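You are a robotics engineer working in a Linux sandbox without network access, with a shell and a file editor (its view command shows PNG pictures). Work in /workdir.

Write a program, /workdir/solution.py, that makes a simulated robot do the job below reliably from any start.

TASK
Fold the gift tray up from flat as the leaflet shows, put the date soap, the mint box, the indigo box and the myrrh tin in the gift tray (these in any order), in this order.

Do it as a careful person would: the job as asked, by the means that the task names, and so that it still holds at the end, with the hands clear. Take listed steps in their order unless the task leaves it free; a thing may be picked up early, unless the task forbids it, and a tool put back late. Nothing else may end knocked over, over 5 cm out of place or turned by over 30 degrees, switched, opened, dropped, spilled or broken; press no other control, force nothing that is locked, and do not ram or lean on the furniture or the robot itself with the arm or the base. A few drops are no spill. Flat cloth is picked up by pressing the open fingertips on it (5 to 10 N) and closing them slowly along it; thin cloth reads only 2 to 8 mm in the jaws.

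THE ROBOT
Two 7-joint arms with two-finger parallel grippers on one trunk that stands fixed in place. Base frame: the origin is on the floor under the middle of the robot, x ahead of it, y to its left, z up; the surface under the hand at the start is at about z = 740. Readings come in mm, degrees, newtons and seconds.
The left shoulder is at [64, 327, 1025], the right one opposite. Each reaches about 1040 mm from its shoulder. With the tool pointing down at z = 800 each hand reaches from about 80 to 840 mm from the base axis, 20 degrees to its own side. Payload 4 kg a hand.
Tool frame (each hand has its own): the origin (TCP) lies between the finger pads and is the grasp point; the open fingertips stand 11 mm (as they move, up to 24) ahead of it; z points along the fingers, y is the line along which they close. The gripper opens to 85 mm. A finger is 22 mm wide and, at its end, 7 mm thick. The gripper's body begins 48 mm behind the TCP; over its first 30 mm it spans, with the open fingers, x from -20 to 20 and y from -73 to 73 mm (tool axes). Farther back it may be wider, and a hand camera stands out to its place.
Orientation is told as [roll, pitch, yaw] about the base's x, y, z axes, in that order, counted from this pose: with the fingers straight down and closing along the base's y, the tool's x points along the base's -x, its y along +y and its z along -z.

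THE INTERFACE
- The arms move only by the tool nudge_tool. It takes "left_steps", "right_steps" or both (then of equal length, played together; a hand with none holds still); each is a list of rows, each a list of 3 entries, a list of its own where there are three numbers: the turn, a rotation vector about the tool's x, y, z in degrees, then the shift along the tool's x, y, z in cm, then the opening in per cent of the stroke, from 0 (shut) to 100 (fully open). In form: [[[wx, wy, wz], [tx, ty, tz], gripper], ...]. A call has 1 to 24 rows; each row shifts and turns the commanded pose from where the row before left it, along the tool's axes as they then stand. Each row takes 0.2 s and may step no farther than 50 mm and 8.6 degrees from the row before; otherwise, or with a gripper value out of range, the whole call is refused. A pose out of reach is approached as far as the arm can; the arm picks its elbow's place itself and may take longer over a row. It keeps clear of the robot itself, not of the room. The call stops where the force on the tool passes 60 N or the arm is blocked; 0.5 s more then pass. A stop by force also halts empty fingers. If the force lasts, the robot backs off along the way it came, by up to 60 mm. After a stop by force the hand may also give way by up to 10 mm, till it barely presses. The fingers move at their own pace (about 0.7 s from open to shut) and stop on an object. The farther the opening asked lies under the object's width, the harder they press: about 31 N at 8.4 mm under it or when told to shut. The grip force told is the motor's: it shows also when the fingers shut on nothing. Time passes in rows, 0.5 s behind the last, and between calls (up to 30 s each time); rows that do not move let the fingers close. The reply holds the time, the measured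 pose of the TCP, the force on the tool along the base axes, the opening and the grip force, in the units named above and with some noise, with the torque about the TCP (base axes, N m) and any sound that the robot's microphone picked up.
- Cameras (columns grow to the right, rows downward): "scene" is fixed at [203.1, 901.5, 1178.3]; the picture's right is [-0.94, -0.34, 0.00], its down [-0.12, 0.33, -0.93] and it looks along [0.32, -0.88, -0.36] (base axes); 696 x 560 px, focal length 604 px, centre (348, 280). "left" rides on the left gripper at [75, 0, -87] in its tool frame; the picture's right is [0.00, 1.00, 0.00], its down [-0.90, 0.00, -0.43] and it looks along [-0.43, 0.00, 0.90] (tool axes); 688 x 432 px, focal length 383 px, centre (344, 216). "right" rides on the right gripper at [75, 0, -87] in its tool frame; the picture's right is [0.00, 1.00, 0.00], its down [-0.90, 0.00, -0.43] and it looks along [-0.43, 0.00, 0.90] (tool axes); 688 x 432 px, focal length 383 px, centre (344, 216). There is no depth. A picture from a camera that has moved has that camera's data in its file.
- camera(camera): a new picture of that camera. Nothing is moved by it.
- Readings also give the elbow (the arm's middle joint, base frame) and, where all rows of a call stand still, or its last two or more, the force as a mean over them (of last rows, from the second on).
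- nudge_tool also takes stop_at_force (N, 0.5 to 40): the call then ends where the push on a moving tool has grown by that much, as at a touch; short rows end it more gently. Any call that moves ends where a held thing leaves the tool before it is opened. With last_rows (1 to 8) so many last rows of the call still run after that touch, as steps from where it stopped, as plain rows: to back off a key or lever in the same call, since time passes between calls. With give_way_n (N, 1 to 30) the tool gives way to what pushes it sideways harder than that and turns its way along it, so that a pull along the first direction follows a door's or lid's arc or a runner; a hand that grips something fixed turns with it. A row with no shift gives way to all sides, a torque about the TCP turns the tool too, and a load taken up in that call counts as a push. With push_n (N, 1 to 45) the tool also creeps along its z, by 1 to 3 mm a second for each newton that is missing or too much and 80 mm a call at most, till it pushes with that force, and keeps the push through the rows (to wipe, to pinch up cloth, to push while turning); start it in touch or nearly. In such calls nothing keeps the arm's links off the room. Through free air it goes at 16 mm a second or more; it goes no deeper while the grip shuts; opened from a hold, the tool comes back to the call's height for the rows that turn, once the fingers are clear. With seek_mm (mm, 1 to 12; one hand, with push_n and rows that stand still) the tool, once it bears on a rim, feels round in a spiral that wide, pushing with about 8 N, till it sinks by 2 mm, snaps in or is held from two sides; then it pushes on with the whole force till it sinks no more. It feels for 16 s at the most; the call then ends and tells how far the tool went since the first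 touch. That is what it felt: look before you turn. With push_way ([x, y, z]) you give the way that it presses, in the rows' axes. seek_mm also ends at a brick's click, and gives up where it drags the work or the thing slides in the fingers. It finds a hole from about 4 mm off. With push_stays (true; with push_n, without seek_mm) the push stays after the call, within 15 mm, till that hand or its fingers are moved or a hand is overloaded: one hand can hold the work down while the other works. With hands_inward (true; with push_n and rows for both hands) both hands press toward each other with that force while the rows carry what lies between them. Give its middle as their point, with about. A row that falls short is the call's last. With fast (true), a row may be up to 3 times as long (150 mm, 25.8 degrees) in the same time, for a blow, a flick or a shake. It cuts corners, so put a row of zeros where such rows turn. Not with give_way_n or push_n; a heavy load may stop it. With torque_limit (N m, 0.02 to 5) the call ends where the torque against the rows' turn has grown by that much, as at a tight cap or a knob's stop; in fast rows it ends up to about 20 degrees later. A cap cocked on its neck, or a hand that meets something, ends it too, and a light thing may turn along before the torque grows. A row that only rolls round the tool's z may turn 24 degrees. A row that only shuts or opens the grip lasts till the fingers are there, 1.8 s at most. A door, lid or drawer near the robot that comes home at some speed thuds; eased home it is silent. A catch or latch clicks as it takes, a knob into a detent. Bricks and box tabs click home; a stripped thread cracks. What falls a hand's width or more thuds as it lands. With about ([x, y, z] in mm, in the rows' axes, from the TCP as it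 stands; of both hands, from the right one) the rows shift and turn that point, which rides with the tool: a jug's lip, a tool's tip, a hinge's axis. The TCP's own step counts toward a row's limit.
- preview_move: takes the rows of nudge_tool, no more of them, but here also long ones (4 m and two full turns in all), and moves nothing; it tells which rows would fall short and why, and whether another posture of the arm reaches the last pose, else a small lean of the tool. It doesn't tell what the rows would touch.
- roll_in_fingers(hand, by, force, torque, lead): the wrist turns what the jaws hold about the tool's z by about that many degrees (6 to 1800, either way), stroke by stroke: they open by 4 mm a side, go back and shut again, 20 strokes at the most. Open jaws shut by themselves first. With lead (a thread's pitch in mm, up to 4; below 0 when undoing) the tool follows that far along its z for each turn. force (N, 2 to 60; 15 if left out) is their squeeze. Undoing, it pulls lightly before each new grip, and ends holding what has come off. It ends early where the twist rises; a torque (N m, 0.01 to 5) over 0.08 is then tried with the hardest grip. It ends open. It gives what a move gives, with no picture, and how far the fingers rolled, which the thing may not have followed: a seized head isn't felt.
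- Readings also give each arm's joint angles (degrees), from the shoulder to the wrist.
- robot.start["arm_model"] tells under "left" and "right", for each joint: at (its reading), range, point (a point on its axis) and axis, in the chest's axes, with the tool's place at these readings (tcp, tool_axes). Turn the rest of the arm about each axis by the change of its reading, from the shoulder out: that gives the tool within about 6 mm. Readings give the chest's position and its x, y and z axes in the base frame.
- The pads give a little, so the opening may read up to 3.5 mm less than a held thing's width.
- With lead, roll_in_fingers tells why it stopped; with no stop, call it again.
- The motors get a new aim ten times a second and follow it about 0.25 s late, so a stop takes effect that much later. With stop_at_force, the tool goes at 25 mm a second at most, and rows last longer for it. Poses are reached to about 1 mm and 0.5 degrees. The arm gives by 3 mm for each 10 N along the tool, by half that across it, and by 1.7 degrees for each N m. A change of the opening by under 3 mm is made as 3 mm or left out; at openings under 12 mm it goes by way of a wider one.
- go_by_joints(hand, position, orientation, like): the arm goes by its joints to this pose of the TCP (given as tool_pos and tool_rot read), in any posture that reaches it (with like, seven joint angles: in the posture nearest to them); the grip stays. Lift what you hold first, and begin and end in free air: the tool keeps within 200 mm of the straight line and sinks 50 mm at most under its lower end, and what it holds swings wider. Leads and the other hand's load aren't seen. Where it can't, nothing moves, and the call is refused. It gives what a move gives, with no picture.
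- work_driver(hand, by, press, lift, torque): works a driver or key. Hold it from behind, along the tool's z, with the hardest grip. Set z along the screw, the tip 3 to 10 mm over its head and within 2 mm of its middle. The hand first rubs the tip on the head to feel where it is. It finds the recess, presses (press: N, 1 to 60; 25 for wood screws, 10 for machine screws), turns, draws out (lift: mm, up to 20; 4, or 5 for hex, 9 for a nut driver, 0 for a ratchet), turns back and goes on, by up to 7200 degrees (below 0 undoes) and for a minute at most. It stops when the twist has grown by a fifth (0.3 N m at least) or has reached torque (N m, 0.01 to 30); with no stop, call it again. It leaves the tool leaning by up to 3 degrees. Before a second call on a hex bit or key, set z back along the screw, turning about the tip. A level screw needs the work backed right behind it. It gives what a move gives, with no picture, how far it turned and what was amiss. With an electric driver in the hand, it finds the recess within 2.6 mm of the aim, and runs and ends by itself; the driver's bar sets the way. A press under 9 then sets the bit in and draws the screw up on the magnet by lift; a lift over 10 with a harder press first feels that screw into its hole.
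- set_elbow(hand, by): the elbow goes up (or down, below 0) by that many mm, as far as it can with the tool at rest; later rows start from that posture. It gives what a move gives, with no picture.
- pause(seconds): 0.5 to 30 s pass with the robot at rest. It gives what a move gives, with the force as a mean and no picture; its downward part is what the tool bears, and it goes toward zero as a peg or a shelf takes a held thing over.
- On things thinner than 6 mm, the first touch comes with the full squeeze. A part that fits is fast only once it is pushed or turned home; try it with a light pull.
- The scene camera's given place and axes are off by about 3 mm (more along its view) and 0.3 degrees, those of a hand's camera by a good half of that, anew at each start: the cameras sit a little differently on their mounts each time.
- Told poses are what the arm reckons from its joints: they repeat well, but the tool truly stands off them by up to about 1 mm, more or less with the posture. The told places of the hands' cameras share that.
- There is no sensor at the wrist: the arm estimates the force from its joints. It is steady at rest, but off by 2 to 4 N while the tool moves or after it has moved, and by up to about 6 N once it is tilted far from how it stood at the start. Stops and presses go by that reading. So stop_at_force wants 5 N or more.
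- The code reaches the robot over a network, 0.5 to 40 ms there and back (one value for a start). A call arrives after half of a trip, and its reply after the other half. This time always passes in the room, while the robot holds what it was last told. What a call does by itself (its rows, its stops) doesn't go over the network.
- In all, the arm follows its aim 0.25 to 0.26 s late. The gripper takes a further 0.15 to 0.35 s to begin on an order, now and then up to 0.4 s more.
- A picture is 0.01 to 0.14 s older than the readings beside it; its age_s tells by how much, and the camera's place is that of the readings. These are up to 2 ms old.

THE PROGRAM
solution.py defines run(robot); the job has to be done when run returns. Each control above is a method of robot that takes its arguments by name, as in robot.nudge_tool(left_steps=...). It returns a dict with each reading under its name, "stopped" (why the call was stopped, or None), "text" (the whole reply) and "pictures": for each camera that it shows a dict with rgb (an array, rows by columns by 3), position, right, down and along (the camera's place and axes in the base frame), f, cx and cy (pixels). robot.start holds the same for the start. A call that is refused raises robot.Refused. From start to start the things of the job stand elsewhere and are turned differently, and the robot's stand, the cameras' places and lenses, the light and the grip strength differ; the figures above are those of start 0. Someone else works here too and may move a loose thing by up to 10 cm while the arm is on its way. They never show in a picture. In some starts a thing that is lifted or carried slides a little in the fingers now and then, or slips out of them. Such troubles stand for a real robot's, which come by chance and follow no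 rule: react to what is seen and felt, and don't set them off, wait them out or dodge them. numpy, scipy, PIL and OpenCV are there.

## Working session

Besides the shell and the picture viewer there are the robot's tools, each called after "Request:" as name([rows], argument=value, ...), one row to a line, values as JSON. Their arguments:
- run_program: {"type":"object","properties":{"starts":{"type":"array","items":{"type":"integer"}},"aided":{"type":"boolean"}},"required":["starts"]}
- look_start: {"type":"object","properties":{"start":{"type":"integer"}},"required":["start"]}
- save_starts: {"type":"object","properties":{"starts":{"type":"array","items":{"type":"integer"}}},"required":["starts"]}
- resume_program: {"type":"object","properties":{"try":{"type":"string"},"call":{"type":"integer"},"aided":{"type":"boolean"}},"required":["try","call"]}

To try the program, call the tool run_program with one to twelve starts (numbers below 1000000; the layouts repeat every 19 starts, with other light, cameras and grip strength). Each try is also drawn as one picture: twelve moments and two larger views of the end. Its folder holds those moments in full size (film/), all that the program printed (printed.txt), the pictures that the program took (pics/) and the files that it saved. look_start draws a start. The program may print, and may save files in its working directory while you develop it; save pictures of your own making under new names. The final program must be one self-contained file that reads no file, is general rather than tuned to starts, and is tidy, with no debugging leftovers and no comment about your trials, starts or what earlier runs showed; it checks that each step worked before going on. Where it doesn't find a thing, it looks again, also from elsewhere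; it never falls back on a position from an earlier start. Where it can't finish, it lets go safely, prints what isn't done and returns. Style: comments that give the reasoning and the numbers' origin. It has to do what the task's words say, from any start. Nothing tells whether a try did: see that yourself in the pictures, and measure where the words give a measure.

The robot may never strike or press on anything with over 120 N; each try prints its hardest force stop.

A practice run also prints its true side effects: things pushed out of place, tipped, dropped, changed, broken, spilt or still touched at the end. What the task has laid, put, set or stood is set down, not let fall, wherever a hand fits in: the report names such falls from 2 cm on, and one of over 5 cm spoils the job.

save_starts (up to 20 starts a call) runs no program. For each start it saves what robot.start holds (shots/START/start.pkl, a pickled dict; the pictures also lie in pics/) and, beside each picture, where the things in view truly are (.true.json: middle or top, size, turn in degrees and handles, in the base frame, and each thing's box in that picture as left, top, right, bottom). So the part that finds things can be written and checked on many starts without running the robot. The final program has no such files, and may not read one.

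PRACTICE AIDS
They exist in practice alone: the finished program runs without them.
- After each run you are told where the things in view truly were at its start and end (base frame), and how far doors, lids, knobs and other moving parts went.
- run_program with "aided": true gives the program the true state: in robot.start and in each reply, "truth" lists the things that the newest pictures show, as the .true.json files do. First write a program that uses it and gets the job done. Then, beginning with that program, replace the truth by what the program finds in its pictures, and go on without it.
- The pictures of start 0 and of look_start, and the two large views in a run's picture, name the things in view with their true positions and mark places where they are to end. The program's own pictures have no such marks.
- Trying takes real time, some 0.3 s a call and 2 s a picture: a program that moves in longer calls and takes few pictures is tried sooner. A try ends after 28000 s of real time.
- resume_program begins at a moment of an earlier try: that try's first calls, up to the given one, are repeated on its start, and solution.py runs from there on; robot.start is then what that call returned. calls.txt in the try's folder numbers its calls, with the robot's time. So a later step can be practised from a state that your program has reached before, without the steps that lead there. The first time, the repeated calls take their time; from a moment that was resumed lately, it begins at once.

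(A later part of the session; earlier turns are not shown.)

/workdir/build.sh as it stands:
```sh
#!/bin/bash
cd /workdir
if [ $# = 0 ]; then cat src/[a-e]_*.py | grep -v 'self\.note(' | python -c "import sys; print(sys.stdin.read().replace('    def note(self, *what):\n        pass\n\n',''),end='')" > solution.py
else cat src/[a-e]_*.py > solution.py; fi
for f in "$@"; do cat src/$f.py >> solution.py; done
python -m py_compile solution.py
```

```bash
cd /workdir && cat src/c_hand.py src/d_fold.py | head -c 29500
```

```text
# ---------------------------------------------------------------- moving

Pose = namedtuple('Pose', 'at axes opening')     # of the TCP; the opening in mm
OPEN = 85.0
CAMERA = np.array([75.0, 0, -87])                # in the tool frame (task text)
POSTURE = [-10, 30, -45, 83, 21, 76, 144]        # elbow up and outward; the arms' angles mirror each other


def tip_ahead(opening):
    """How far the fingertips stand ahead of the TCP: they swing on 57 mm links, from 24 mm to 11 mm."""
    return np.sqrt(57 ** 2 - (opening / 2 - 6) ** 2) - 32.8


def fingertip(frame, tip, axes=DOWN, opening=0.0, offset=(0, 0)):
    """The pose that puts the point `offset` (tool x, y) of the fingertips' plane at `tip` of the frame."""
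    axes = frame.axes @ axes
    return Pose(frame.world(tip) - axes @ [*offset, tip_ahead(opening)], axes, opening)


def camera_pose(eye, pitch, yaw=0):
    """The pose that puts the camera at `eye`. It looks 25 degrees ahead of the fingers, less the pitch."""
    axes = turn(Z, yaw) @ turn(Y, pitch) @ DOWN
    return Pose(eye - axes @ CAMERA, axes, OPEN)


def shifted(pose, shift):
    return pose._replace(at=pose.at + shift)


def arc(pose_at, start, stop, step=6):
    return [pose_at(t) for t in np.linspace(start, stop, int(abs(stop - start) / step) + 2)]


class Hand:
    def __init__(self, robot, name):
        self.robot, self.name, self.side = robot, name, 1 if name == 'left' else -1
        self.reading, self.fix, self.clicks, self.carrying = robot.start, np.zeros(6), 0, False
        self.shoulder = np.add(robot.start['chest position'], robot.start['arm_model'][name]['point'][1])
        self.aim = self.measured(OPEN)
        self.rest = camera_pose(np.array([330, self.side * 300, TABLE + 520]), 16)

    def read(self, key):
        return self.reading[f'{self.name}_{key}']

    def measured(self, opening):
        axes = Rotation.from_euler('xyz', self.read('tool_rot'), degrees=True).as_matrix() @ DOWN
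        return Pose(np.array(self.read('tool_pos'), float), axes, opening)

    def sync(self):
        self.aim = self.measured(self.aim.opening)

    def take(self, reply):
        self.reading = reply
        self.clicks += sum(line.count('click') for line in reply['text'].splitlines() if 'heard' in line)
        return reply['stopped']

    def reaches(self, *poses):
        """The wrist lies 310 mm behind the TCP and can be 243 to 735 mm from the shoulder; keep 20 in hand."""
        return all(263 < np.linalg.norm(p.at - 310 * p.axes[:, 2] - self.shoulder) < 715 for p in poses)

    def follow(self, way, step=45, twist=8, **options):
        """Moves through the poses in rows of at most `step` mm and `twist` degrees; returns why it stopped."""
        todo = []
        for a, b in zip([self.aim] + way, way):
            spin = Rotation.from_matrix(a.axes.T @ b.axes).as_rotvec(degrees=True)
            count = int(max(np.linalg.norm(b.at - a.at) / step, np.linalg.norm(spin) / twist, 1e-9) - 1e-9) + 1
            todo += [Pose(a.at + (b.at - a.at) * t, a.axes @ turn(spin, t), b.opening)
                     for t in np.arange(1, count + 1) / count]
        while todo:
            part, todo = todo[:24], todo[24:]
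            rows = [[Rotation.from_matrix(a.axes.T @ b.axes).as_rotvec(degrees=True).tolist(),
                     (a.axes.T @ (b.at - a.at) / 10).tolist(), float(b.opening / OPEN * 100)]
                    for a, b in zip([self.aim] + part, part)]
            why = self.take(self.robot.nudge_tool(**{f'{self.name}_steps': rows}, **options))
            self.aim = part[-1]
            if why or 'push_n' in options:
                self.sync()
            if why and 'left the tool' in why and not self.carrying:
                # Coming off the card reads like a lost load; go on from the nearest row.
                nearest = np.argmin([np.linalg.norm(p.at - self.aim.at) for p in part])
                return self.follow(part[min(nearest + 1, len(part) - 1):] + todo, step, twist, **options)
            if why:
                return why
        return None

    def travel(self, pose, step=45):
        """Through free air. After a push the arm's aim lies deeper than it reads, so it may take two goes."""
        for _ in range(3):
            self.sync()
            why = self.follow([pose], step)
            if why:
                raise Trouble(f'the {self.name} hand was stopped: {why}')
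            self.sync()
            if np.linalg.norm(self.aim.at - pose.at) < 4 and np.trace(self.aim.axes.T @ pose.axes) > 2.997:
                return
        raise Trouble(f'the {self.name} hand does not reach {pose.at.round()}')

    def feel(self, way, force=20, step=10):
        """A slow move near things that should meet little resistance."""
        if self.follow(way, step, 5, stop_at_force=force):
            raise Trouble(f'the {self.name} hand met something at {self.aim.at.round()}')

    def come_down(self, pose, height=90):
        self.travel(shifted(pose, height * Z))
        self.feel([pose], 12, step=20)

    def grip(self, opening):
        self.follow([self.aim._replace(opening=opening)])

    def rise(self, height=130, step=45):
        self.sync()
        self.travel(shifted(self.aim, max(TABLE + height - self.aim.at[2], 0) * Z), step)

    def wait(self, seconds):
        self.take(self.robot.pause(seconds=seconds))

    def holds(self):
        """Fingers that have lost their load close on to the opening that was asked."""
        return self.read('opening') > self.aim.opening + 1.5 and self.read('grip_force') > 5

    def let_go(self):
        """After trouble: lowers what it still carries, opens a grip, and backs out along the fingers."""
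        self.wait(0.5)
        self.sync()
        if self.carrying and self.holds():
            self.follow([shifted(self.aim, (TABLE + 25 - self.aim.at[2]) * Z)], 10, stop_at_force=6)
        self.carrying = False
        if self.holds():
            self.grip(min(self.read('opening') + 20, OPEN))
        if self.aim.at[2] < TABLE + 125:
            self.follow([shifted(self.aim, -70 * self.aim.axes[:, 2])], 10, stop_at_force=35)

    def retire(self):
        """Back to its own side, high above the table, and into the usual posture."""
        self.sync()
        if np.linalg.norm(self.aim.at - self.rest.at) < 5:
            return
        if self.aim.at[2] < TABLE + 125:
            self.rise()
        self.follow([self.rest])
        try:
            self.take(self.robot.go_by_joints(
                hand=self.name, position=self.rest.at.tolist(), like=POSTURE,
                orientation=Rotation.from_matrix(self.rest.axes @ DOWN).as_euler('xyz', degrees=True).tolist()))
        except self.robot.Refused:
            pass        # the posture that it has will do
        self.sync()

    def press(self, frame, a, b, axes=DOWN, force=20, opening=OPEN):
        """Sets both fingertips on the card and leaves them pressing. Two points keep it from turning."""
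        def tips(height):
            return fingertip(frame, (a, b, height), axes, opening)
        self.travel(tips(110))
        self.feel([tips(14)], 12, step=20)
        if not self.follow([tips(-5)], 5, stop_at_force=6):
            raise Trouble('the card is not under the fingers')
        self.follow([self.aim] * 4, push_n=force, push_stays=True, push_way=(-self.aim.axes[2]).tolist())

    def view(self, pose=None):
        if pose:
            self.travel(pose)
        return View(self.robot.camera(camera=self.name)['pictures'][self.name], self.fix)


# ---------------------------------------------------------------- poses of the fingers

def under_wall(tray, side, angle, lean, out=0.0, length=51, hinge=None):
    """Shut fingers at the free edge of a long wall that stands at `angle`, 55 mm right of its middle.

    The wall's edge rests on the leaning fingers' flank, 15 mm from their tip; once the wall is steeper
    than they are, their tip pushes its outer face. `hinge` and `length` name another crease and edge."""
    axes = turn(Y, side * np.interp(angle, [100, 140], [lean, 0])) @ DOWN
    along, outer = side * cos(angle) * X + sin(angle) * Z, side * sin(angle) * X - cos(angle) * Z
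    tip = np.array([side * HALF_A if hinge is None else hinge, -55, 1]) + outer + side * out * X
    if angle < 90 - lean:
        tip += length * along + 15 * axes[:, 2]
    else:
        tip += min(42, length - 15 + (angle - 90 + lean) / 5) * along
    if side > 0 and angle < 90:      # the far wall has the table under it
        tip[2] = max(tip[2], 2 + 22 * sin(lean))
    return fingertip(tray, tip, axes, offset=(11 * side, 0))


def behind_ear(tray, side, end, angle):
    """Shut fingers (22 by 15 mm) against the outer face of an ear at `angle`, 38 mm from its crease."""
    along, outer = -side * sin(angle) * X + end * cos(angle) * Y, side * cos(angle) * X + end * sin(angle) * Y
    tip = [side * HALF_A, end * 103, 24] + 38 * along + (1 + 11 * abs(outer[0]) + 7.5 * abs(outer[1])) * outer
    return fingertip(tray, tip, turn(X, -end * np.interp(angle, [60, 120], [0, 10])) @ DOWN)


def tipping(tray, end, angle, opening=0.0):
    """The grip on the far long wall, 45 mm from one end, with the tray tipped about that end's crease."""
    tip, crease = turn(X, -end * angle), np.array([0, end * HALF_B, 0])
    return fingertip(tray, crease + tip @ [HALF_A, -end * 45, 18], tip @ turn(Z, end * 90) @ DOWN, opening)


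def on_flap(outer, top, slope, length, off=1.0):
    """A point of an end flap in side view: (inward from the floor's crease, height). The outer wall stands
    at `outer`, the top strip is folded by `top`, the inner wall slopes by `slope` from flat; the point
    lies `length` along the inner wall and `off` to its outer side."""
    def way(angle):
        return np.array([-cos(angle), sin(angle)])
    return [0, 1] + OUTER * way(outer) + TOP * way(outer + top) + length * way(slope) + off * way(slope - 90)


def at_end(tray, end, point, tilt, opening, beyond):
    """Fingers that close along the tray, tilted outward, at a point in that side view. The point lies
    `beyond` mm inward of the inner pad's face: -opening is the outer pad's face."""
    return fingertip(tray, (0, end * (HALF_B - point[0]), point[1]), turn(X, -end * tilt) @ DOWN, opening,
                     (0, -end * (opening / 2 + beyond)))


def span_of(item, yaw):
    """The item's width between the jaws of a hand at this yaw."""
    return item['size'][1 if abs(wrap(yaw - item['yaw'])) < 45 else 0]


def grasp_pose(item, frame, lean, opening):
    """Pads 22 mm down the item's sides, with their tips 10 to 16 mm over the table; a lean is about the
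    closing line."""
    axes = turn(Y, lean) @ DOWN
    tips = np.clip(item['size'][2] - 22, 10, 16)
    return fingertip(frame, (tips + 10) * Z + 10 * axes[:, 2], axes, opening)


# ---------------------------------------------------------------- the job

class Job:
    def __init__(self, robot):
        self.robot, self.hands = robot, {1: Hand(robot, 'left'), -1: Hand(robot, 'right')}
        self.tray, self.edge, self.bare, self.items, self.packed = None, None, None, {}, {}
        self.overbend = 150.0      # bent this far, a crease springs back to about 90 degrees
        self.upset = set()         # the items that had a mishap, and may no longer stand upright
        self.doubt = []            # the creases that a step, if it breaks off, may leave at any angle

    def note(self, *what):
        pass

    @property
    def frame(self):
        return frame_of(self.tray)

    # ------------------------------------------------------------ looking

    def rest(self):
        for hand in sorted(self.hands.values(), key=lambda h: -h.aim.at[2]):
            hand.retire()

    def vantages(self):
        """Pairs of views of the whole table, from one place after another."""
        self.rest()
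        yield [hand.view() for hand in self.hands.values()]
        for x, y, height, pitch in ((450, 280, 520, 0), (380, 460, 480, 16), (400, 150, 480, 5), (560, 380, 440, 0)):
            views = []
            for hand in self.hands.values():
                views.append(hand.view(camera_pose(np.array([x, hand.side * y, TABLE + height]), pitch)))
                hand.retire()
            yield views

    def track(self, views, doubt=(), rough=False):
        """Updates the tray's state from these views; the creases in `doubt` may be at any angle. Views from
        afar are `rough`, good to 10 mm: they only count if they show that something has changed."""
        def fit(state):
            for key in doubt:
                state = {**state, key: scan_crease(views, state, key, range(-30, 135, 5))}
            # Untouched creases are flat and locked ones square; the others may have crept a little.
            spread = {key: 12 if key[0] == 'ear' else 3 for key in FLAT if state[key] not in (0, 90)}
            spread.update(dict.fromkeys(doubt, 8), x=10, y=10, yaw=5)
            return fit_outline([(v, v.rim) for v in views], tray_faces, state, spread, 0.4)
        state, share, error = fit(self.tray)
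        if share < 0.85:
            moved = search_tray(views, self.tray, 128, self.tray['yaw'] + np.arange(-44, 45, 4))
            state, share, error = max((state, share, error), fit(moved), key=lambda result: result[1])
        self.note('track', state, share, error)
        if share < 0.55 or max(error['x'], error['y']) > 3:
            raise Trouble('the tray is not to be seen')
        shift = np.hypot(state['x'] - self.tray['x'], state['y'] - self.tray['y'])
        if not rough or doubt or shift > 10 or abs(state['yaw'] - self.tray['yaw']) > 3:
            self.tray = state

    def look(self, hand, doubt=()):
        """A close look at the half of the tray on this hand's side, clear of the other hand."""
        view = hand.view(camera_pose(self.frame.world((-40, hand.side * 150, 260)), 16, self.edge.yaw))
        self.track([view], doubt)
        return view

    def sizes(self, name):
        return stances(name) if name in self.upset else [SIZES[name]]

    def survey(self):
        """Finds the tray and every item that is not packed yet, and at first the table's edge."""
        seen, found, located, first = [], {}, False, self.bare is None
        wanted = [name for name in SIZES if name not in self.packed]
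        for views in self.vantages():
            seen += views
            self.edge = self.edge or find_edge(seen)
            if not self.edge:
                continue
            for name in wanted:
                results = [find_item(view, name, self.edge, self.sizes(name)) for view in views]
                found[name] = max(found.get(name, (None, 0)), *results, key=lambda result: result[1])
            if first and len(seen) < 4:
                continue        # the first look around needs the far half of the table too
            if first and not located:
                self.tray = search_tray(seen, dict(FLAT, x=500, y=0, yaw=0), 320, range(-90, 90, 4))
            with suppress(Trouble):
                if not located:
                    self.track(seen, self.doubt, rough=not first)
                located = True
            if located and all(found[name][1] > 0.85 for name in wanted):
                break
        if first and located:
            self.bare = bare_table(seen)
        self.items.update({name: state for name, (state, _) in found.items() if state})
        self.note('survey', found)
        missing = [name for name in wanted if not found.get(name, [None])[0]] + ['tray'] * (not located)
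        if missing:
            raise Trouble(f'cannot find the {", ".join(missing)}')

    def calibrate(self):
        """The cameras sit up to some 3 mm off. Seen with the hand turned three ways, the flat blank can only
        agree with itself if that error is taken out; this also places the table's edge finely."""
        views = []
        for hand in self.hands.values():
            for yaw, b in ((0, 150), (80, 40), (160, 0)):
                facing = self.tray['yaw'] + hand.side * yaw
                eye = self.frame.world((0, hand.side * b, 260)) - 40 * turn(Z, facing)[:, 0]
                views.append((hand.side, hand.view(camera_pose(eye, 16, facing))))
            hand.retire()
        sides = {id(view): side for side, view in views}

        def faces(state, view):
            view.mount(np.array([state[sides[id(view)], i] for i in range(6)], float))
            return tray_faces(state, view)
        spread = {(side, i): error for side in SIGNS for i, error in enumerate((2, 2, 3, 0.2, 0.2, 0.2))}
        state, share, _ = fit_outline([(v, v.rim) for _, v in views], faces, {**self.tray, **dict.fromkeys(spread, 0)},
                                      dict(spread, x=10, y=10, yaw=5), 0.4, spacing=20)
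        if share < 0.7:
            raise Trouble('the views of the blank do not agree')
        for side, hand in self.hands.items():
            hand.fix = np.array([state[side, i] for i in range(6)], float)
        self.tray = {key: state[key] for key in self.tray}
        self.edge = find_edge([v for _, v in views[::3]]) or self.edge
        self.note('calibrated', self.tray, share)

    # ------------------------------------------------------------ sliding the card

    def overhang(self):
        """How far the near wall should jut over the table's edge: 14 mm, less where the gap to the robot's
        plate is so narrow that the finger, 24 mm as it leans, needs its share."""
        return np.clip(0.68 * (self.edge.world((0, -55, 0))[0] - PLATE - 24), 8, 14)

    def edge_site(self):
        return Frame(*self.edge.world((HALF_A + WALL - self.overhang(), 0, 0))[:2], self.edge.yaw)

    def inner_site(self):
        """For the ends the hands lean outward; nearer than x = 390 the wrists would come too near the shoulders."""
        site = self.edge_site()
        return Frame(*site.world((max(390 - site.origin[0], 0), 0, 0))[:2], site.yaw)

    def slide_way(self, goal):
        """Frames from where the blank lies to the goal. A blank that must turn first comes toward the robot, as
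        far as the edge allows, so that its corners do not swing into the leaflet behind it."""
        start, end, way = self.edge.local(self.frame.origin), self.edge.local(goal.origin), [self.frame]
        skew = wrap(self.tray['yaw'] - goal.yaw)
        outline = np.vstack(tray_panels(dict(self.tray, x=0, y=0, yaw=0)))
        for t in np.linspace(1, 0, int(abs(skew) / 6) + 2) if abs(skew) > 6 else [0]:
            extent = (outline @ turn(Z, skew * t)[0]).max() - outline[:, 0].max()
            a = min(end[0] + extent, max(start[0], end[0]))
            way.append(Frame(*self.edge.world((a, end[1] + (start[1] - end[1]) * t, 0))[:2], goal.yaw + skew * t))
        return way

    def slide(self, goal, within):
        """Drags the card under two fingertips till the middle of its near wall's right half is `within` mm.

        A panel bears on its corners, and the floor's lie too far apart for two fingers to turn it. So the flat
        blank is taken by the end wall that has the longer way, and turns about the other one. It lags behind
        the fingers, by about a sixth of a turn: hence 25 degrees at a time, and a look after each."""
        self.make_room(goal)
        rim = (-HALF_A - WALL, -55, 0)
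        for _ in range(10):
            a, b, _ = goal.local(self.frame.world(rim)) - rim
            if abs(a) < within and abs(b) < 25 and abs(wrap(self.tray['yaw'] - goal.yaw)) < within + 1:
                return
            way = [frame for frame in self.slide_way(goal) if abs(frame.yaw - self.tray['yaw']) < 28]
            flat = self.tray['wall', -1] < 25
            for end in sorted(SIGNS, key=lambda e: -abs(way[0].local(way[-1].world((0, 132 * e, 0)))[0])):
                hand, b = self.hands[end], 132 * end * flat
                poses = [fingertip(f, (0, b, 0), turn(Z, 90 * end * flat + (f.yaw - way[0].yaw) / 8) @ DOWN, OPEN)
                         for f in way]
                if hand.reaches(*poses):
                    break
            last = poses[-1].at - poses[-2].at
            poses[-1] = shifted(poses[-1], 1.2 * last / max(np.linalg.norm(last), 1))      # the arm gives by that much
            self.hands[-end].retire()
            hand.press(way[0], 0, b, turn(Z, 90 * end * flat) @ DOWN, force=18)
            hand.follow([shifted(p, (hand.aim.at[2] - p.at[2]) * Z) for p in poses[1:]], 12, 3, push_n=18)
            hand.rise()
            self.tray.update(x=way[-1].origin[0], y=way[-1].origin[1], yaw=way[-1].yaw)
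            self.look(hand)
        raise Trouble('the card does not slide to its place')

    def hold(self, end, a=0, **how):
        """One hand holds the floor down while the hand at `end` looks at the tray: pressing shifts it a little."""
        worker, holder = self.hands[end], self.hands[-end]
        before = self.frame
        holder.press(before, a, -end * 43, **how)
        self.look(worker)
        if np.linalg.norm(before.origin - self.frame.origin) > 15:
            raise Trouble('the tray has moved')
        return worker, holder

    def hold_at_edge(self, a, **how):
        """Holds the blank with its near wall jutting out; returns also how far off it the finger can come down."""
        self.slide(self.edge_site(), 2 if self.overhang() < 14 else 3)
        self.hands[-1].retire()
        worker, holder = self.hold(-1, a, **how)
        rim = self.frame.world((-HALF_A - WALL, -55, 0))
        room = rim[0] - PLATE - 24         # what the leaning finger leaves of the gap
        self.note('rim', -self.edge.local(rim)[0], room)
        if self.edge.local(rim)[0] > -6.5 or room < 3:
            raise Trouble('the near wall does not jut out as it should')
        return worker, holder, 6 + min(room / 2, 6)

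    # ------------------------------------------------------------ folding

    def start_far_wall(self):
        """A fingertip cannot get under card that lies on the table. So the far wall is held flat while the rest
        of the blank is lifted by its jutting edge; the crease keeps a third of that, and the wall stands up."""
        def finger(angle, out=0.0):
            return under_wall(self.frame, -1, angle, 20, out, length=2 * HALF_A + 51, hinge=HALF_A)
        if self.tray['wall', 1] > 9:
            return
        worker, holder, out = self.hold_at_edge(88, axes=turn(Y, 20) @ DOWN, force=15)
        self.doubt = [('wall', 1)]
        worker.come_down(finger(0, out))
        worker.follow([finger(0)], 6)
        worker.follow(arc(finger, 0, 60, 4) + arc(finger, 60, 18, 5) + [finger(18, 30)])
        worker.rise()
        holder.rise()
        self.tray['wall', 1] = 20.0
        self.look(worker, self.doubt)
        if self.tray['wall', 1] <= 9:
            raise Trouble('the far wall stays flat')

    def fold_wall(self, side):
        """Card springs back, so the wall is bent far beyond upright and kept there; it must stay within a few
        degrees of upright, or the end flaps will not pass the ears."""
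        if self.tray['wall', side] > 87:
            return
        if side < 0 and self.tray['wall', side] < 25:
            worker, holder, out = self.hold_at_edge(28)
        else:
            (worker, holder), out = self.hold(-1, -28 * side), 12

        def finger(angle, out=0.0):
            return under_wall(self.frame, side, angle, 20 if side < 0 else 12, out)
        self.doubt = [('wall', side)]
        for _ in range(4):
            start = max(self.tray['wall', side] - 7, 0)
            worker.come_down(finger(start, out), 100)
            worker.follow([finger(start)], 6)
            worker.follow(arc(finger, start, self.overbend))
            worker.wait(8)
            worker.follow(arc(finger, self.overbend, 60, 8))
            worker.rise()
            self.tray.update({('wall', side): 88.0, ('ear', side, -1): -12.0, ('ear', side, 1): -12.0})
            self.look(worker, self.doubt)
            rest, out = self.tray['wall', side], 12
            if rest > 87:
                holder.rise()
                return
            if rest < 45:
                break
            self.overbend = min(self.overbend + 91 - rest, 164)
        raise Trouble(f'a long wall stays at {rest:.0f} degrees')

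    def fold_ears(self, end):
        """Swings both ears of one end inward, again well beyond their place."""
        sides = [side for side in SIGNS if self.tray['ear', side, end] < 60]
        if not sides:
            return
        self.slide(self.inner_site(), 12)
        worker, holder = self.hold(end)
        self.doubt = [('ear', side, end) for side in sides]
        for side in sides:
            def finger(angle):
                return behind_ear(self.frame, side, end, angle)
            worker.come_down(finger(-58))
            worker.follow(arc(finger, -58, 150, 10))
            worker.wait(5)
            worker.follow(arc(finger, 150, 55, 10))
            worker.rise()
            self.tray['ear', side, end] = 85.0
        self.look(worker, self.doubt)
        holder.rise()
        if min(self.tray['ear', side, end] for side in sides) < 60:
            raise Trouble('an ear still stands out')

    def start_flap(self, end):
        """Tips the tray onto one end, so that the table bends the flap there; it stays up by some 20 degrees."""
        hand = self.hands[end]
        self.look(hand)
        hand.come_down(tipping(self.frame, end, 0, 38), 75)
        hand.grip(0)
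        if not 0.8 < hand.read('opening') < 5:
            raise Trouble('the wall is not between the fingers')
        hand.follow(arc(lambda t: tipping(self.frame, end, t), 0, 52, 5))
        hand.wait(2)
        hand.follow(arc(lambda t: tipping(self.frame, end, t), 52, 0, 5))
        hand.grip(38)
        hand.rise()
        self.tray['outer', end] = 20.0
        self.look(hand, [('outer', end)])
        if self.tray['outer', end] < 12:
            raise Trouble('the end flap stays flat')

    def break_flap(self, hand, end):
        """Stands the flap up between the fingers, pinches it just below its top strip and bends it there:
        pushed further out, it would only give at the floor, where the lever is longest."""
        def fork(angle, tilt, opening, depth, out=0):
            point = on_flap(angle, 0, angle, 48.3) + depth * np.array([sin(tilt), -cos(tilt)]) - [out, 0]
            return at_end(self.frame, end, point, tilt, opening, -opening)

        def pinched(outer, top, opening=0):
            return at_end(self.frame, end, on_flap(outer, top, outer + top, -5.7, 0), 90 - outer - top, opening, -opening / 2)
        start = min(self.tray['outer', end], 30)
        hand.come_down(fork(start, 30, 34, 20, out=42), 70)
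        hand.feel([fork(*p) for p in ((start, 30, 34, 20), (35, 25, 34, 22), (50, 20, 34, 24), (65, 12, 30, 26),
                                      (78, 6, 24, 28), (88, 2, 18, 28), (89, 0, 18, 40), (89, 0, 18, 54))]
                  + [pinched(89, 0, 10)])
        hand.grip(0)
        self.note('pinched', hand.read('opening'))
        if not 0.8 < hand.read('opening') < 5:
            raise Trouble('the end flap is not between the fingers')
        hand.feel([pinched(*p) for p in ((75, 15), (60, 30), (45, 45), (30, 62), (18, 80), (12, 88))], 25)
        hand.wait(6)
        hand.feel([pinched(20, 70), pinched(26, 55)])
        hand.grip(26)
        hand.sync()
        hand.travel(shifted(hand.aim, -70 * hand.aim.axes[:, 2]))
        hand.rise(160)
        self.tray.update({('outer', end): 25.0, ('top', end): 47.0})
        self.look(hand, [('top', end)])
        if self.tray['top', end] + self.tray['inner', end] < 30:
            raise Trouble('the end flap does not bend at its top')

    def roll_flap(self, hand, end):
        """The inner finger's back leads the inner wall over and down, while the outer finger brings the outer
        wall up; the last of it is the same finger's pad, as the fingers straddle the double wall."""
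        def fork(outer, slope, tilt, opening, out=0):
            point = on_flap(outer, min(slope - outer - 5, 90), slope, 38) - [out, 0]
            return at_end(self.frame, end, point, tilt, opening, 7 if slope + tilt < 180 else 0)
        hand.come_down(fork(26, 75, 30, 46, out=25), 70)
        hand.feel([fork(*p) for p in ((26, 75, 30, 46), (42, 100, 30, 46), (55, 122, 32, 46), (66, 140, 35, 46),
                                      (78, 156, 35, 47), (88, 170, 33, 47))])
        hand.feel([fork(90, *p) for p in ((185, 22, 46), (200, 12, 42), (215, 4, 37), (230, 0, 31), (245, 0, 23))], 25)
        self.note('rolled')

    def lock_flap(self, hand, end):
        """Squeezes the double wall till its tabs stand over the slots, then presses its top till they click.

        On their way the tabs jam on the floor, unless the pads draw the inner wall upward as they close."""
        def astride(opening, height):
            return at_end(self.frame, end, (-1.5, height), 0, opening, -opening)
        hand.clicks = 0
        for _ in range(5):
            for opening, height in ((20, 14), (16, 14), (13, 15), (11, 17), (9, 19), (6, 21), (0, 23)):
                hand.follow([astride(opening, height)])
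                self.note('squeeze', opening, hand.read('opening'))
            shut = hand.read('opening') < 8.5        # two walls with an ear between them read 6.5 mm
            hand.follow([astride(25, 20)] * 3)
            if not shut:
                continue
        
```

```bash
cd /workdir && cat src/c_hand.py src/d_fold.py | tail -c +29501
```

```text
    hand.rise(100)
            hand.travel(at_end(self.frame, end, (2.5, 62), 0, 0, 0))
            hand.follow([at_end(self.frame, end, (2.5, 46), 0, 0, 0)], 3, stop_at_force=10)
            hand.wait(1)
            self.note('pressed', hand.clicks)
            hand.rise(100)
            if hand.clicks >= 2:
                return
            hand.come_down(astride(40, 14), 60)
        raise Trouble('the tabs do not click')

    def close_end(self, end):
        if self.tray['inner', end] > 75 and self.tray['outer', end] > 80:
            return
        self.slide(self.inner_site(), 12)
        self.doubt = [('outer', end), ('top', end)]
        if self.tray['outer', end] < 12:
            self.start_flap(end)
        worker, holder = self.hold(end, opening=42)      # wider, its knuckles would bear on the other end's wall
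        if self.tray['top', end] + self.tray['inner', end] < 30:
            self.break_flap(worker, end)
        self.roll_flap(worker, end)
        self.lock_flap(worker, end)
        holder.rise()
        self.tray.update({(part, end): 90.0 for part in ('outer', 'top', 'inner')})
        self.tray.update({('ear', side, end): 90.0 for side in SIGNS})
        self.look(worker, [('outer', end)])
        if self.tray['outer', end] <= 80:
            raise Trouble('the end has sprung open')
        self.tray['outer', end] = 90.0
```

```bash
cd /workdir && cat src/e_pack.py src/z_debug.py
```

```text
    # ------------------------------------------------------------ carrying

    def footprint(self, name):
        return item_faces(name, self.items[name])[0]

    def gap(self, points, but):
        """How far these points are from the other items and from standing walls, at the least."""
        def distances(outline):
            return [-cv2.pointPolygonTest(np.float32(outline[:, :2]), (float(x), float(y)), True) for x, y, _ in points]
        gaps = [d for name in self.items if name != but for d in distances(self.footprint(name))]
        if self.tray['wall', 1] > 45:
            gaps += map(abs, distances(tray_panels(self.tray)[0]))
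        return min(gaps, default=np.inf)

    def best_grasp(self, name):
        """The hand, its yaw and its lean: square to the item, with room for the fingers, and turned and leaning
        as little as may be. A hand turns freely toward the robot's middle, but not far away from it."""
        item, ways = self.items[name], []
        hand = self.hands[1 if item['y'] > 0 else -1]
        turns = range(-90, 91, 30) if is_round(item) else [wrap(item['yaw'], 90) + t for t in (-90, 0, 90)]
        for yaw in (t for t in turns if -50 < hand.side * t < 135):
            frame, span = Frame(item['x'], item['y'], yaw), span_of(item, yaw)
            room = self.gap(frame.world([(a, b * (span / 2 + out), 0)
                                         for a in (-11, 11) for b in SIGNS for out in (2, 7, 12, 17, 22)]), name)
            for lean in (0, -10, 10, -20, 20, -30, 30):
                pose = grasp_pose(item, frame, lean, span)
                if hand.reaches(pose, shifted(pose, 80 * Z), shifted(pose, -130 * pose.axes[:, 2])):
                    ways.append((abs(yaw) / 60 + abs(lean) / 12 + max(8 - room, 0), yaw, lean))
        if not ways:
            raise Trouble(f'the {name} is out of reach')
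        return hand, *min(ways)[1:]

    def pick(self, name):
        """Takes the item, after a last look from just above it. Returns the hand, its yaw, and a function that
        gives the hand's pose for any frame in which the item is to stand."""
        for looked in range(4):
            hand, yaw, lean = self.best_grasp(name)
            self.hands[-hand.side].retire()
            before = self.items[name]
            pose = grasp_pose(before, Frame(before['x'], before['y'], yaw), lean, OPEN)
            item, _ = find_item(hand.view(shifted(pose, -130 * pose.axes[:, 2])), name, self.edge, self.sizes(name))
            self.note('close look', name, item, yaw, lean)
            if not item and not looked:
                self.survey()
                continue
            item = self.items[name] = item or before       # just seen from afar; from here a wall may hide it
            skew = 0 if is_round(item) else wrap(item['yaw'] - yaw, 90)
            if np.hypot(item['x'] - before['x'], item['y'] - before['y']) < 15 and abs(skew) < 15:
                break
        else:
            raise Trouble(f'the {name} does not stay in one place')
        yaw, span = yaw + skew, span_of(item, yaw + skew)

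        def pose_in(frame):
            # 6 mm under its width the jaws press with 12 to 25 N: enough to carry it, and no dent.
            return grasp_pose(item, frame, lean, span)._replace(opening=span - 6)
        pose = pose_in(Frame(item['x'], item['y'], yaw))._replace(opening=span + 28)
        hand.travel(shifted(pose, -55 * pose.axes[:, 2]))
        hand.feel([pose], 10)
        hand.grip(span - 6)
        self.note('gripped', name, span, hand.read('opening'), hand.read('grip_force'))
        if not hand.holds() or hand.read('opening') > span + 4.5:
            hand.grip(span + 28)
            raise Trouble(f'the {name} is not between the fingers')
        hand.carrying = True
        return hand, yaw, pose_in

    @contextmanager
    def holding(self, name):
        """Picks the item up; if there is trouble while it is still in the hand, it goes back where it stood."""
        hand = None
        try:
            hand, yaw, pose_in = self.pick(name)
            home = hand.aim
            yield hand, yaw, pose_in
        except Trouble:
            self.upset.add(name)
            if hand and hand.carrying:
                hand.wait(1)
                if hand.holds():
                    self.carry(hand, home, 80)
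                    self.set_down(hand, home)
            raise

    def carry(self, hand, pose, height):
        """Up, across at that height (by way of the table's front half, clear of the leaflet), over the place."""
        hand.sync()
        end = shifted(pose, height * Z)
        start = shifted(hand.aim, max(end.at[2] - hand.aim.at[2], 0) * Z)
        behind = max(self.edge.local(start.at)[0] - 270, 0)
        for stop in [start] + [shifted(start, -behind * self.edge.axes[:, 0])] * int(behind > 0) + [end]:
            hand.travel(stop, step=25)
            if not hand.holds():
                raise Trouble('it slipped out of the fingers')

    def set_down(self, hand, pose):
        """Lowers the item till it bears, lets go and withdraws. It may have slid down in the fingers."""
        hand.follow([shifted(pose, -6 * Z)], 10, stop_at_force=6)
        early = hand.aim.at[2] - pose.at[2]
        self.note('set down', early, hand.read('opening'), hand.read('grip_force'))
        if not hand.holds():
            raise Trouble('it slipped out of the fingers')
        if early > 24:
            raise Trouble('it came down on something')
        hand.carrying = False
        hand.grip(pose.opening + 20)
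        hand.rise()

    def zone(self, goal):
        """The distance from all that the way to the goal and the folding sweep over, as a map of the table."""
        parts, way = [], self.slide_way(goal)
        for a, b in zip(way, way[1:]):
            for t in np.linspace(0, 1, 12):
                x, y, _ = a.origin + t * (b.origin - a.origin)
                parts += tray_panels(dict(self.tray, x=x, y=y, yaw=a.yaw + t * wrap(b.yaw - a.yaw)))
        for site in (goal, self.inner_site()):
            # Half sizes: the flaps; the fingers that roll them; those at the ears; those at the long walls.
            for a, b in ((70, 215), (45, 295), (122, 168), (155, 75)):
                parts.append(site.world([(-a, -b, 0), (a, -b, 0), (a, b, 0), (-a, b, 0)]))
        swept = silhouette([(p[:, :2] - MAP_CORNER)[:, ::-1] / MAP_STEP for p in parts], self.bare.shape)
        return cv2.distanceTransform(np.uint8(swept == 0), cv2.DIST_L2, 5) * MAP_STEP

    def free_spot(self, name, zone):
        """The nearest bare place outside the zone, with room for the fingers and within easy reach."""
        here = frame_of(self.items[name]).origin
        shoulder = self.hands[1 if here[1] > 0 else -1].shoulder
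        cells = np.argwhere((zone > 65) & (self.bare > 55))[::3] * MAP_STEP + MAP_CORNER
        for spot in sorted((np.append(c, TABLE) for c in cells), key=lambda spot: np.linalg.norm(spot - here)):
            if 55 < self.edge.local(spot)[0] < 300 and 290 < np.linalg.norm((spot - shoulder)[:2]) < 640 \
                    and self.gap([spot], name) > 85:
                yield spot

    def make_room(self, goal):
        """Sets aside the items that stand in the way."""
        zone = self.zone(goal)
        for name in list(self.items):
            outline = np.vstack([self.footprint(name), self.footprint(name).mean(0)])
            if map_coordinates(zone, ((outline[:, :2] - MAP_CORNER) / MAP_STEP).T, order=1, mode='nearest').min() > 12:
                continue
            with self.holding(name) as (hand, yaw, pose_in):
                spot = next((s for s in self.free_spot(name, zone) if hand.reaches(pose_in(Frame(*s[:2], yaw)))), None)
                if spot is None:
                    raise Trouble(f'there is no free place for the {name}')
                pose, way = pose_in(Frame(*spot[:2], yaw)), np.linspace(hand.aim.at, spot, 30)
                crowded = self.gap(way, name) < 55 or self.tray['wall', 1] > 9
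                self.carry(hand, pose, 66 if crowded else 15)
                self.set_down(hand, pose)
            self.items[name].update(x=spot[0], y=spot[1])
            self.survey()

    # ------------------------------------------------------------ packing

    def inside(self, names):
        """Those of the items that are seen standing in the tray, from above and, if need be, from two more places."""
        found = set()
        for side, b in ((1, 0), (-1, -60), (1, 60)):
            self.hands[-side].retire()
            view = self.hands[side].view(camera_pose(self.frame.world((-10, b, 330)), 20, self.edge.yaw))
            self.track([view])
            for name in set(names) - found:
                item, _ = find_item(view, name, self.edge, self.sizes(name), floor=2)
                self.note('close look', name, item, 0, 0)
                if item and (abs(self.frame.local(frame_of(item).origin)[:2]) < (HALF_A - 16, HALF_B - 21)).all():
                    found.add(name)
            if len(found) == len(names):
                break
        return found

    def pack(self, name):
        """Two rows of two: 62 mm apart across the tray and 84 mm along it, where the fingers need room."""
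        if name in self.packed:
            return
        free = [slot for slot in ((31, 42), (-31, 42), (31, -42), (-31, -42)) if slot not in self.packed.values()]
        with self.holding(name) as (hand, _, pose_in):
            slot = max(free, key=lambda s: hand.side * s[1])

            def place(a, b):
                return shifted(pose_in(Frame(*self.frame.world((a, b, 0))[:2], self.tray['yaw'])), 2 * Z)
            # The tray may have been moved meanwhile; from over the near row the camera sees its rim.
            self.carry(hand, place(-31, slot[1]), 66)
            self.track([hand.view()])
            self.carry(hand, place(*slot), 66)
            self.set_down(hand, place(*slot))
        self.packed[name] = slot
        del self.items[name]

    def check_packing(self):
        missing = set(SIZES) - self.inside(list(self.packed))
        for name in missing:
            self.packed.pop(name, None)
        for name in missing:
            self.survey()
            self.pack(name)
        if missing and len(self.inside(list(SIZES))) < len(SIZES):
            raise Trouble('not everything is in the tray')

    # ------------------------------------------------------------ the whole

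    def to_edge(self):
        self.slide(self.edge_site(), 8)
        self.rest()
        self.calibrate()

    def steps(self):
        """The leaflet's order: long walls, ears, end flaps. Each step skips what it finds done."""
        ends = ((-1, 'right'), (1, 'left'))
        return ([('bring the blank to the table\'s edge', self.to_edge),
                 ('raise the far wall off the table', self.start_far_wall),
                 ('fold the near wall', self.fold_wall, -1), ('fold the far wall', self.fold_wall, 1)]
                + [(f'fold the {word} ears', self.fold_ears, end) for end, word in ends]
                + [(f'close the {word} end', self.close_end, end) for end, word in ends]
                + [(f'pack the {name}', self.pack, name) for name in SIZES]
                + [('check the packing', self.check_packing)])

    def attempt(self, what, step, *args):
        """Looks around and does the step; after trouble the hands let go, and it begins anew from what is seen."""
        for _ in range(5):
            try:
                self.survey()
                step(*args)
                self.doubt = []
                return True
            except (Trouble, self.robot.Refused) as trouble:
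                print(f'{what}: {trouble}')
                self.note('trouble', what, trouble)
                # The hand that presses the card down goes last.
                for hand in sorted(self.hands.values(), key=lambda h: abs(h.read('contact_force')[2])):
                    hand.let_go()
        return False


def run(robot):
    job = Job(robot)
    todo = job.steps()
    while todo and job.attempt(*todo[0]):
        todo.pop(0)
    with suppress(Trouble, robot.Refused):
        job.rest()
    print('Not done: ' + '; '.join(step[0] for step in todo) if todo else 'The tray is folded and packed.')


# ======== debug only
import pickle, traceback, time
np.set_printoptions(suppress=True, precision=1, linewidth=200)
LOG = open('log.txt', 'w')
def log(*a): print(*a, file=LOG, flush=True)
class Spy:
    def __init__(s, r, n=0):
        s.r, s.n, s.truth, s.Refused, s.start, s.t, s.all = r, n, {}, r.Refused, r.start, 0, {}
    def __getattr__(s, k):
        def call(**kw):
            out = getattr(s.r, k)(**kw); s.n += 1; s.t = out.get('time_s', s.t)
            if out.get('truth'):
                s.truth = {t['name']: t for t in out['truth']}
                if k == 'camera': s.all[s.n] = s.truth
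            if out.get('stopped') and 'as was asked' not in out['stopped'] and ('left the tool' not in out['stopped'] or 'track' not in LAST[0] and 'close' in LAST[0] or 'grip' in LAST[0]): log('   STOP', s.n, out['stopped'][:150])
            for l in out['text'].split('\n'):
                if not l.startswith(('left', 'right', 'chest', 'time', 'stop')) and k != 'camera': log('   TEXT', s.n, l[:200])
            return out
        return call
SPY = None; LAST = ['']
def tstate(T):
    g = T.get('gift tray')
    if not g: return {}
    st = dict(x=g['centre'][0], y=g['centre'][1], yaw=g['yaw'] % 180 - 90); F = frame_of(st)
    for n, t in T.items():
        if 'now' in t:
            a, b, _ = F.local(t['pivot']); a, b = int(np.sign(a)), int(np.sign(b))
            st[('ear', a, b) if 'ear' in n else ('outer', b) if 'outer' in n else ('top', b) if 'top' in n else ('inner', b) if 'inner' in n else ('wall', a)] = t['now']
    return st
def kname(k): return k if isinstance(k, str) else k[0][0] + ''.join('-+'[i > 0] for i in k[1:])
def show(st, T):
    return ' '.join(f"{kname(k)}={v:.{1 if isinstance(k, str) else 0}f}" + (f"/{T[k]:.0f}" if k in T else '') for k, v in st.items() if isinstance(k, str) or abs(v) > 3.5 or abs(T.get(k, 0)) > 3.5)
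def note(self, tag, *w):
    LAST[0] = tag; T = tstate(SPY.truth); h = f'[{SPY.n} {SPY.t:.0f}s] {tag}'
    if tag == 'track': log(h, show(w[0], T), f"q={w[1]:.2f} e={w[2]['x']:.1f},{w[2]['y']:.1f}")
    elif tag == 'calibrated': log(h, show(w[0], T), round(w[1], 2), *[x.fix.round(2).tolist() for x in self.hands.values()], self.edge.origin, round(self.edge.yaw, 2))
    elif tag == 'survey': log(h, *[f"{n[:4]} {s['x']:.0f},{s['y']:.0f} {q:.2f}" for n, (s, q) in w[0].items() if s])
    elif tag == 'close look':
        t = SPY.truth.get(w[0], {}); log(h, w[0], w[1] and np.array([w[1]['x'], w[1]['y'], w[1]['yaw']]), t.get('centre'), t.get('yaw'), t.get('tilt'), np.array(w[2:]))
    else: log(h, *[round(float(x), 1) if isinstance(x, float) else str(x)[:140] for x in w], '|', ' '.join(f'{kname(k)}={v:.0f}' for k, v in T.items() if isinstance(k, str) or abs(v) > 3.5), '| F', *[np.round(x.read('contact_force')).astype(int) for x in self.hands.values()])
    if tag in ('track', 'survey', 'calibrated'):
        SAVED[SPY.n] = dict(tray=dict(self.tray if tag != 'track' else w[0]), edge=self.edge and (*self.edge.origin[:2], self.edge.yaw), items={k: dict(v) for k, v in self.items.items()}, packed=dict(self.packed), fix={s: x.fix for s, x in self.hands.items()})
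SAVED = {}
Job.note = note
_run = run
def run(robot):
    global SPY
    SPY = Spy(robot)
    try: _run(SPY)
    except Exception:
        log(traceback.format_exc()); print(traceback.format_exc()[-300:])
    finally:
        pickle.dump((SPY.all, SAVED), open('truth.pkl', 'wb'))
```

```bash
cd /workdir && ./build.sh z_debug && nproc
```

```text
2
```

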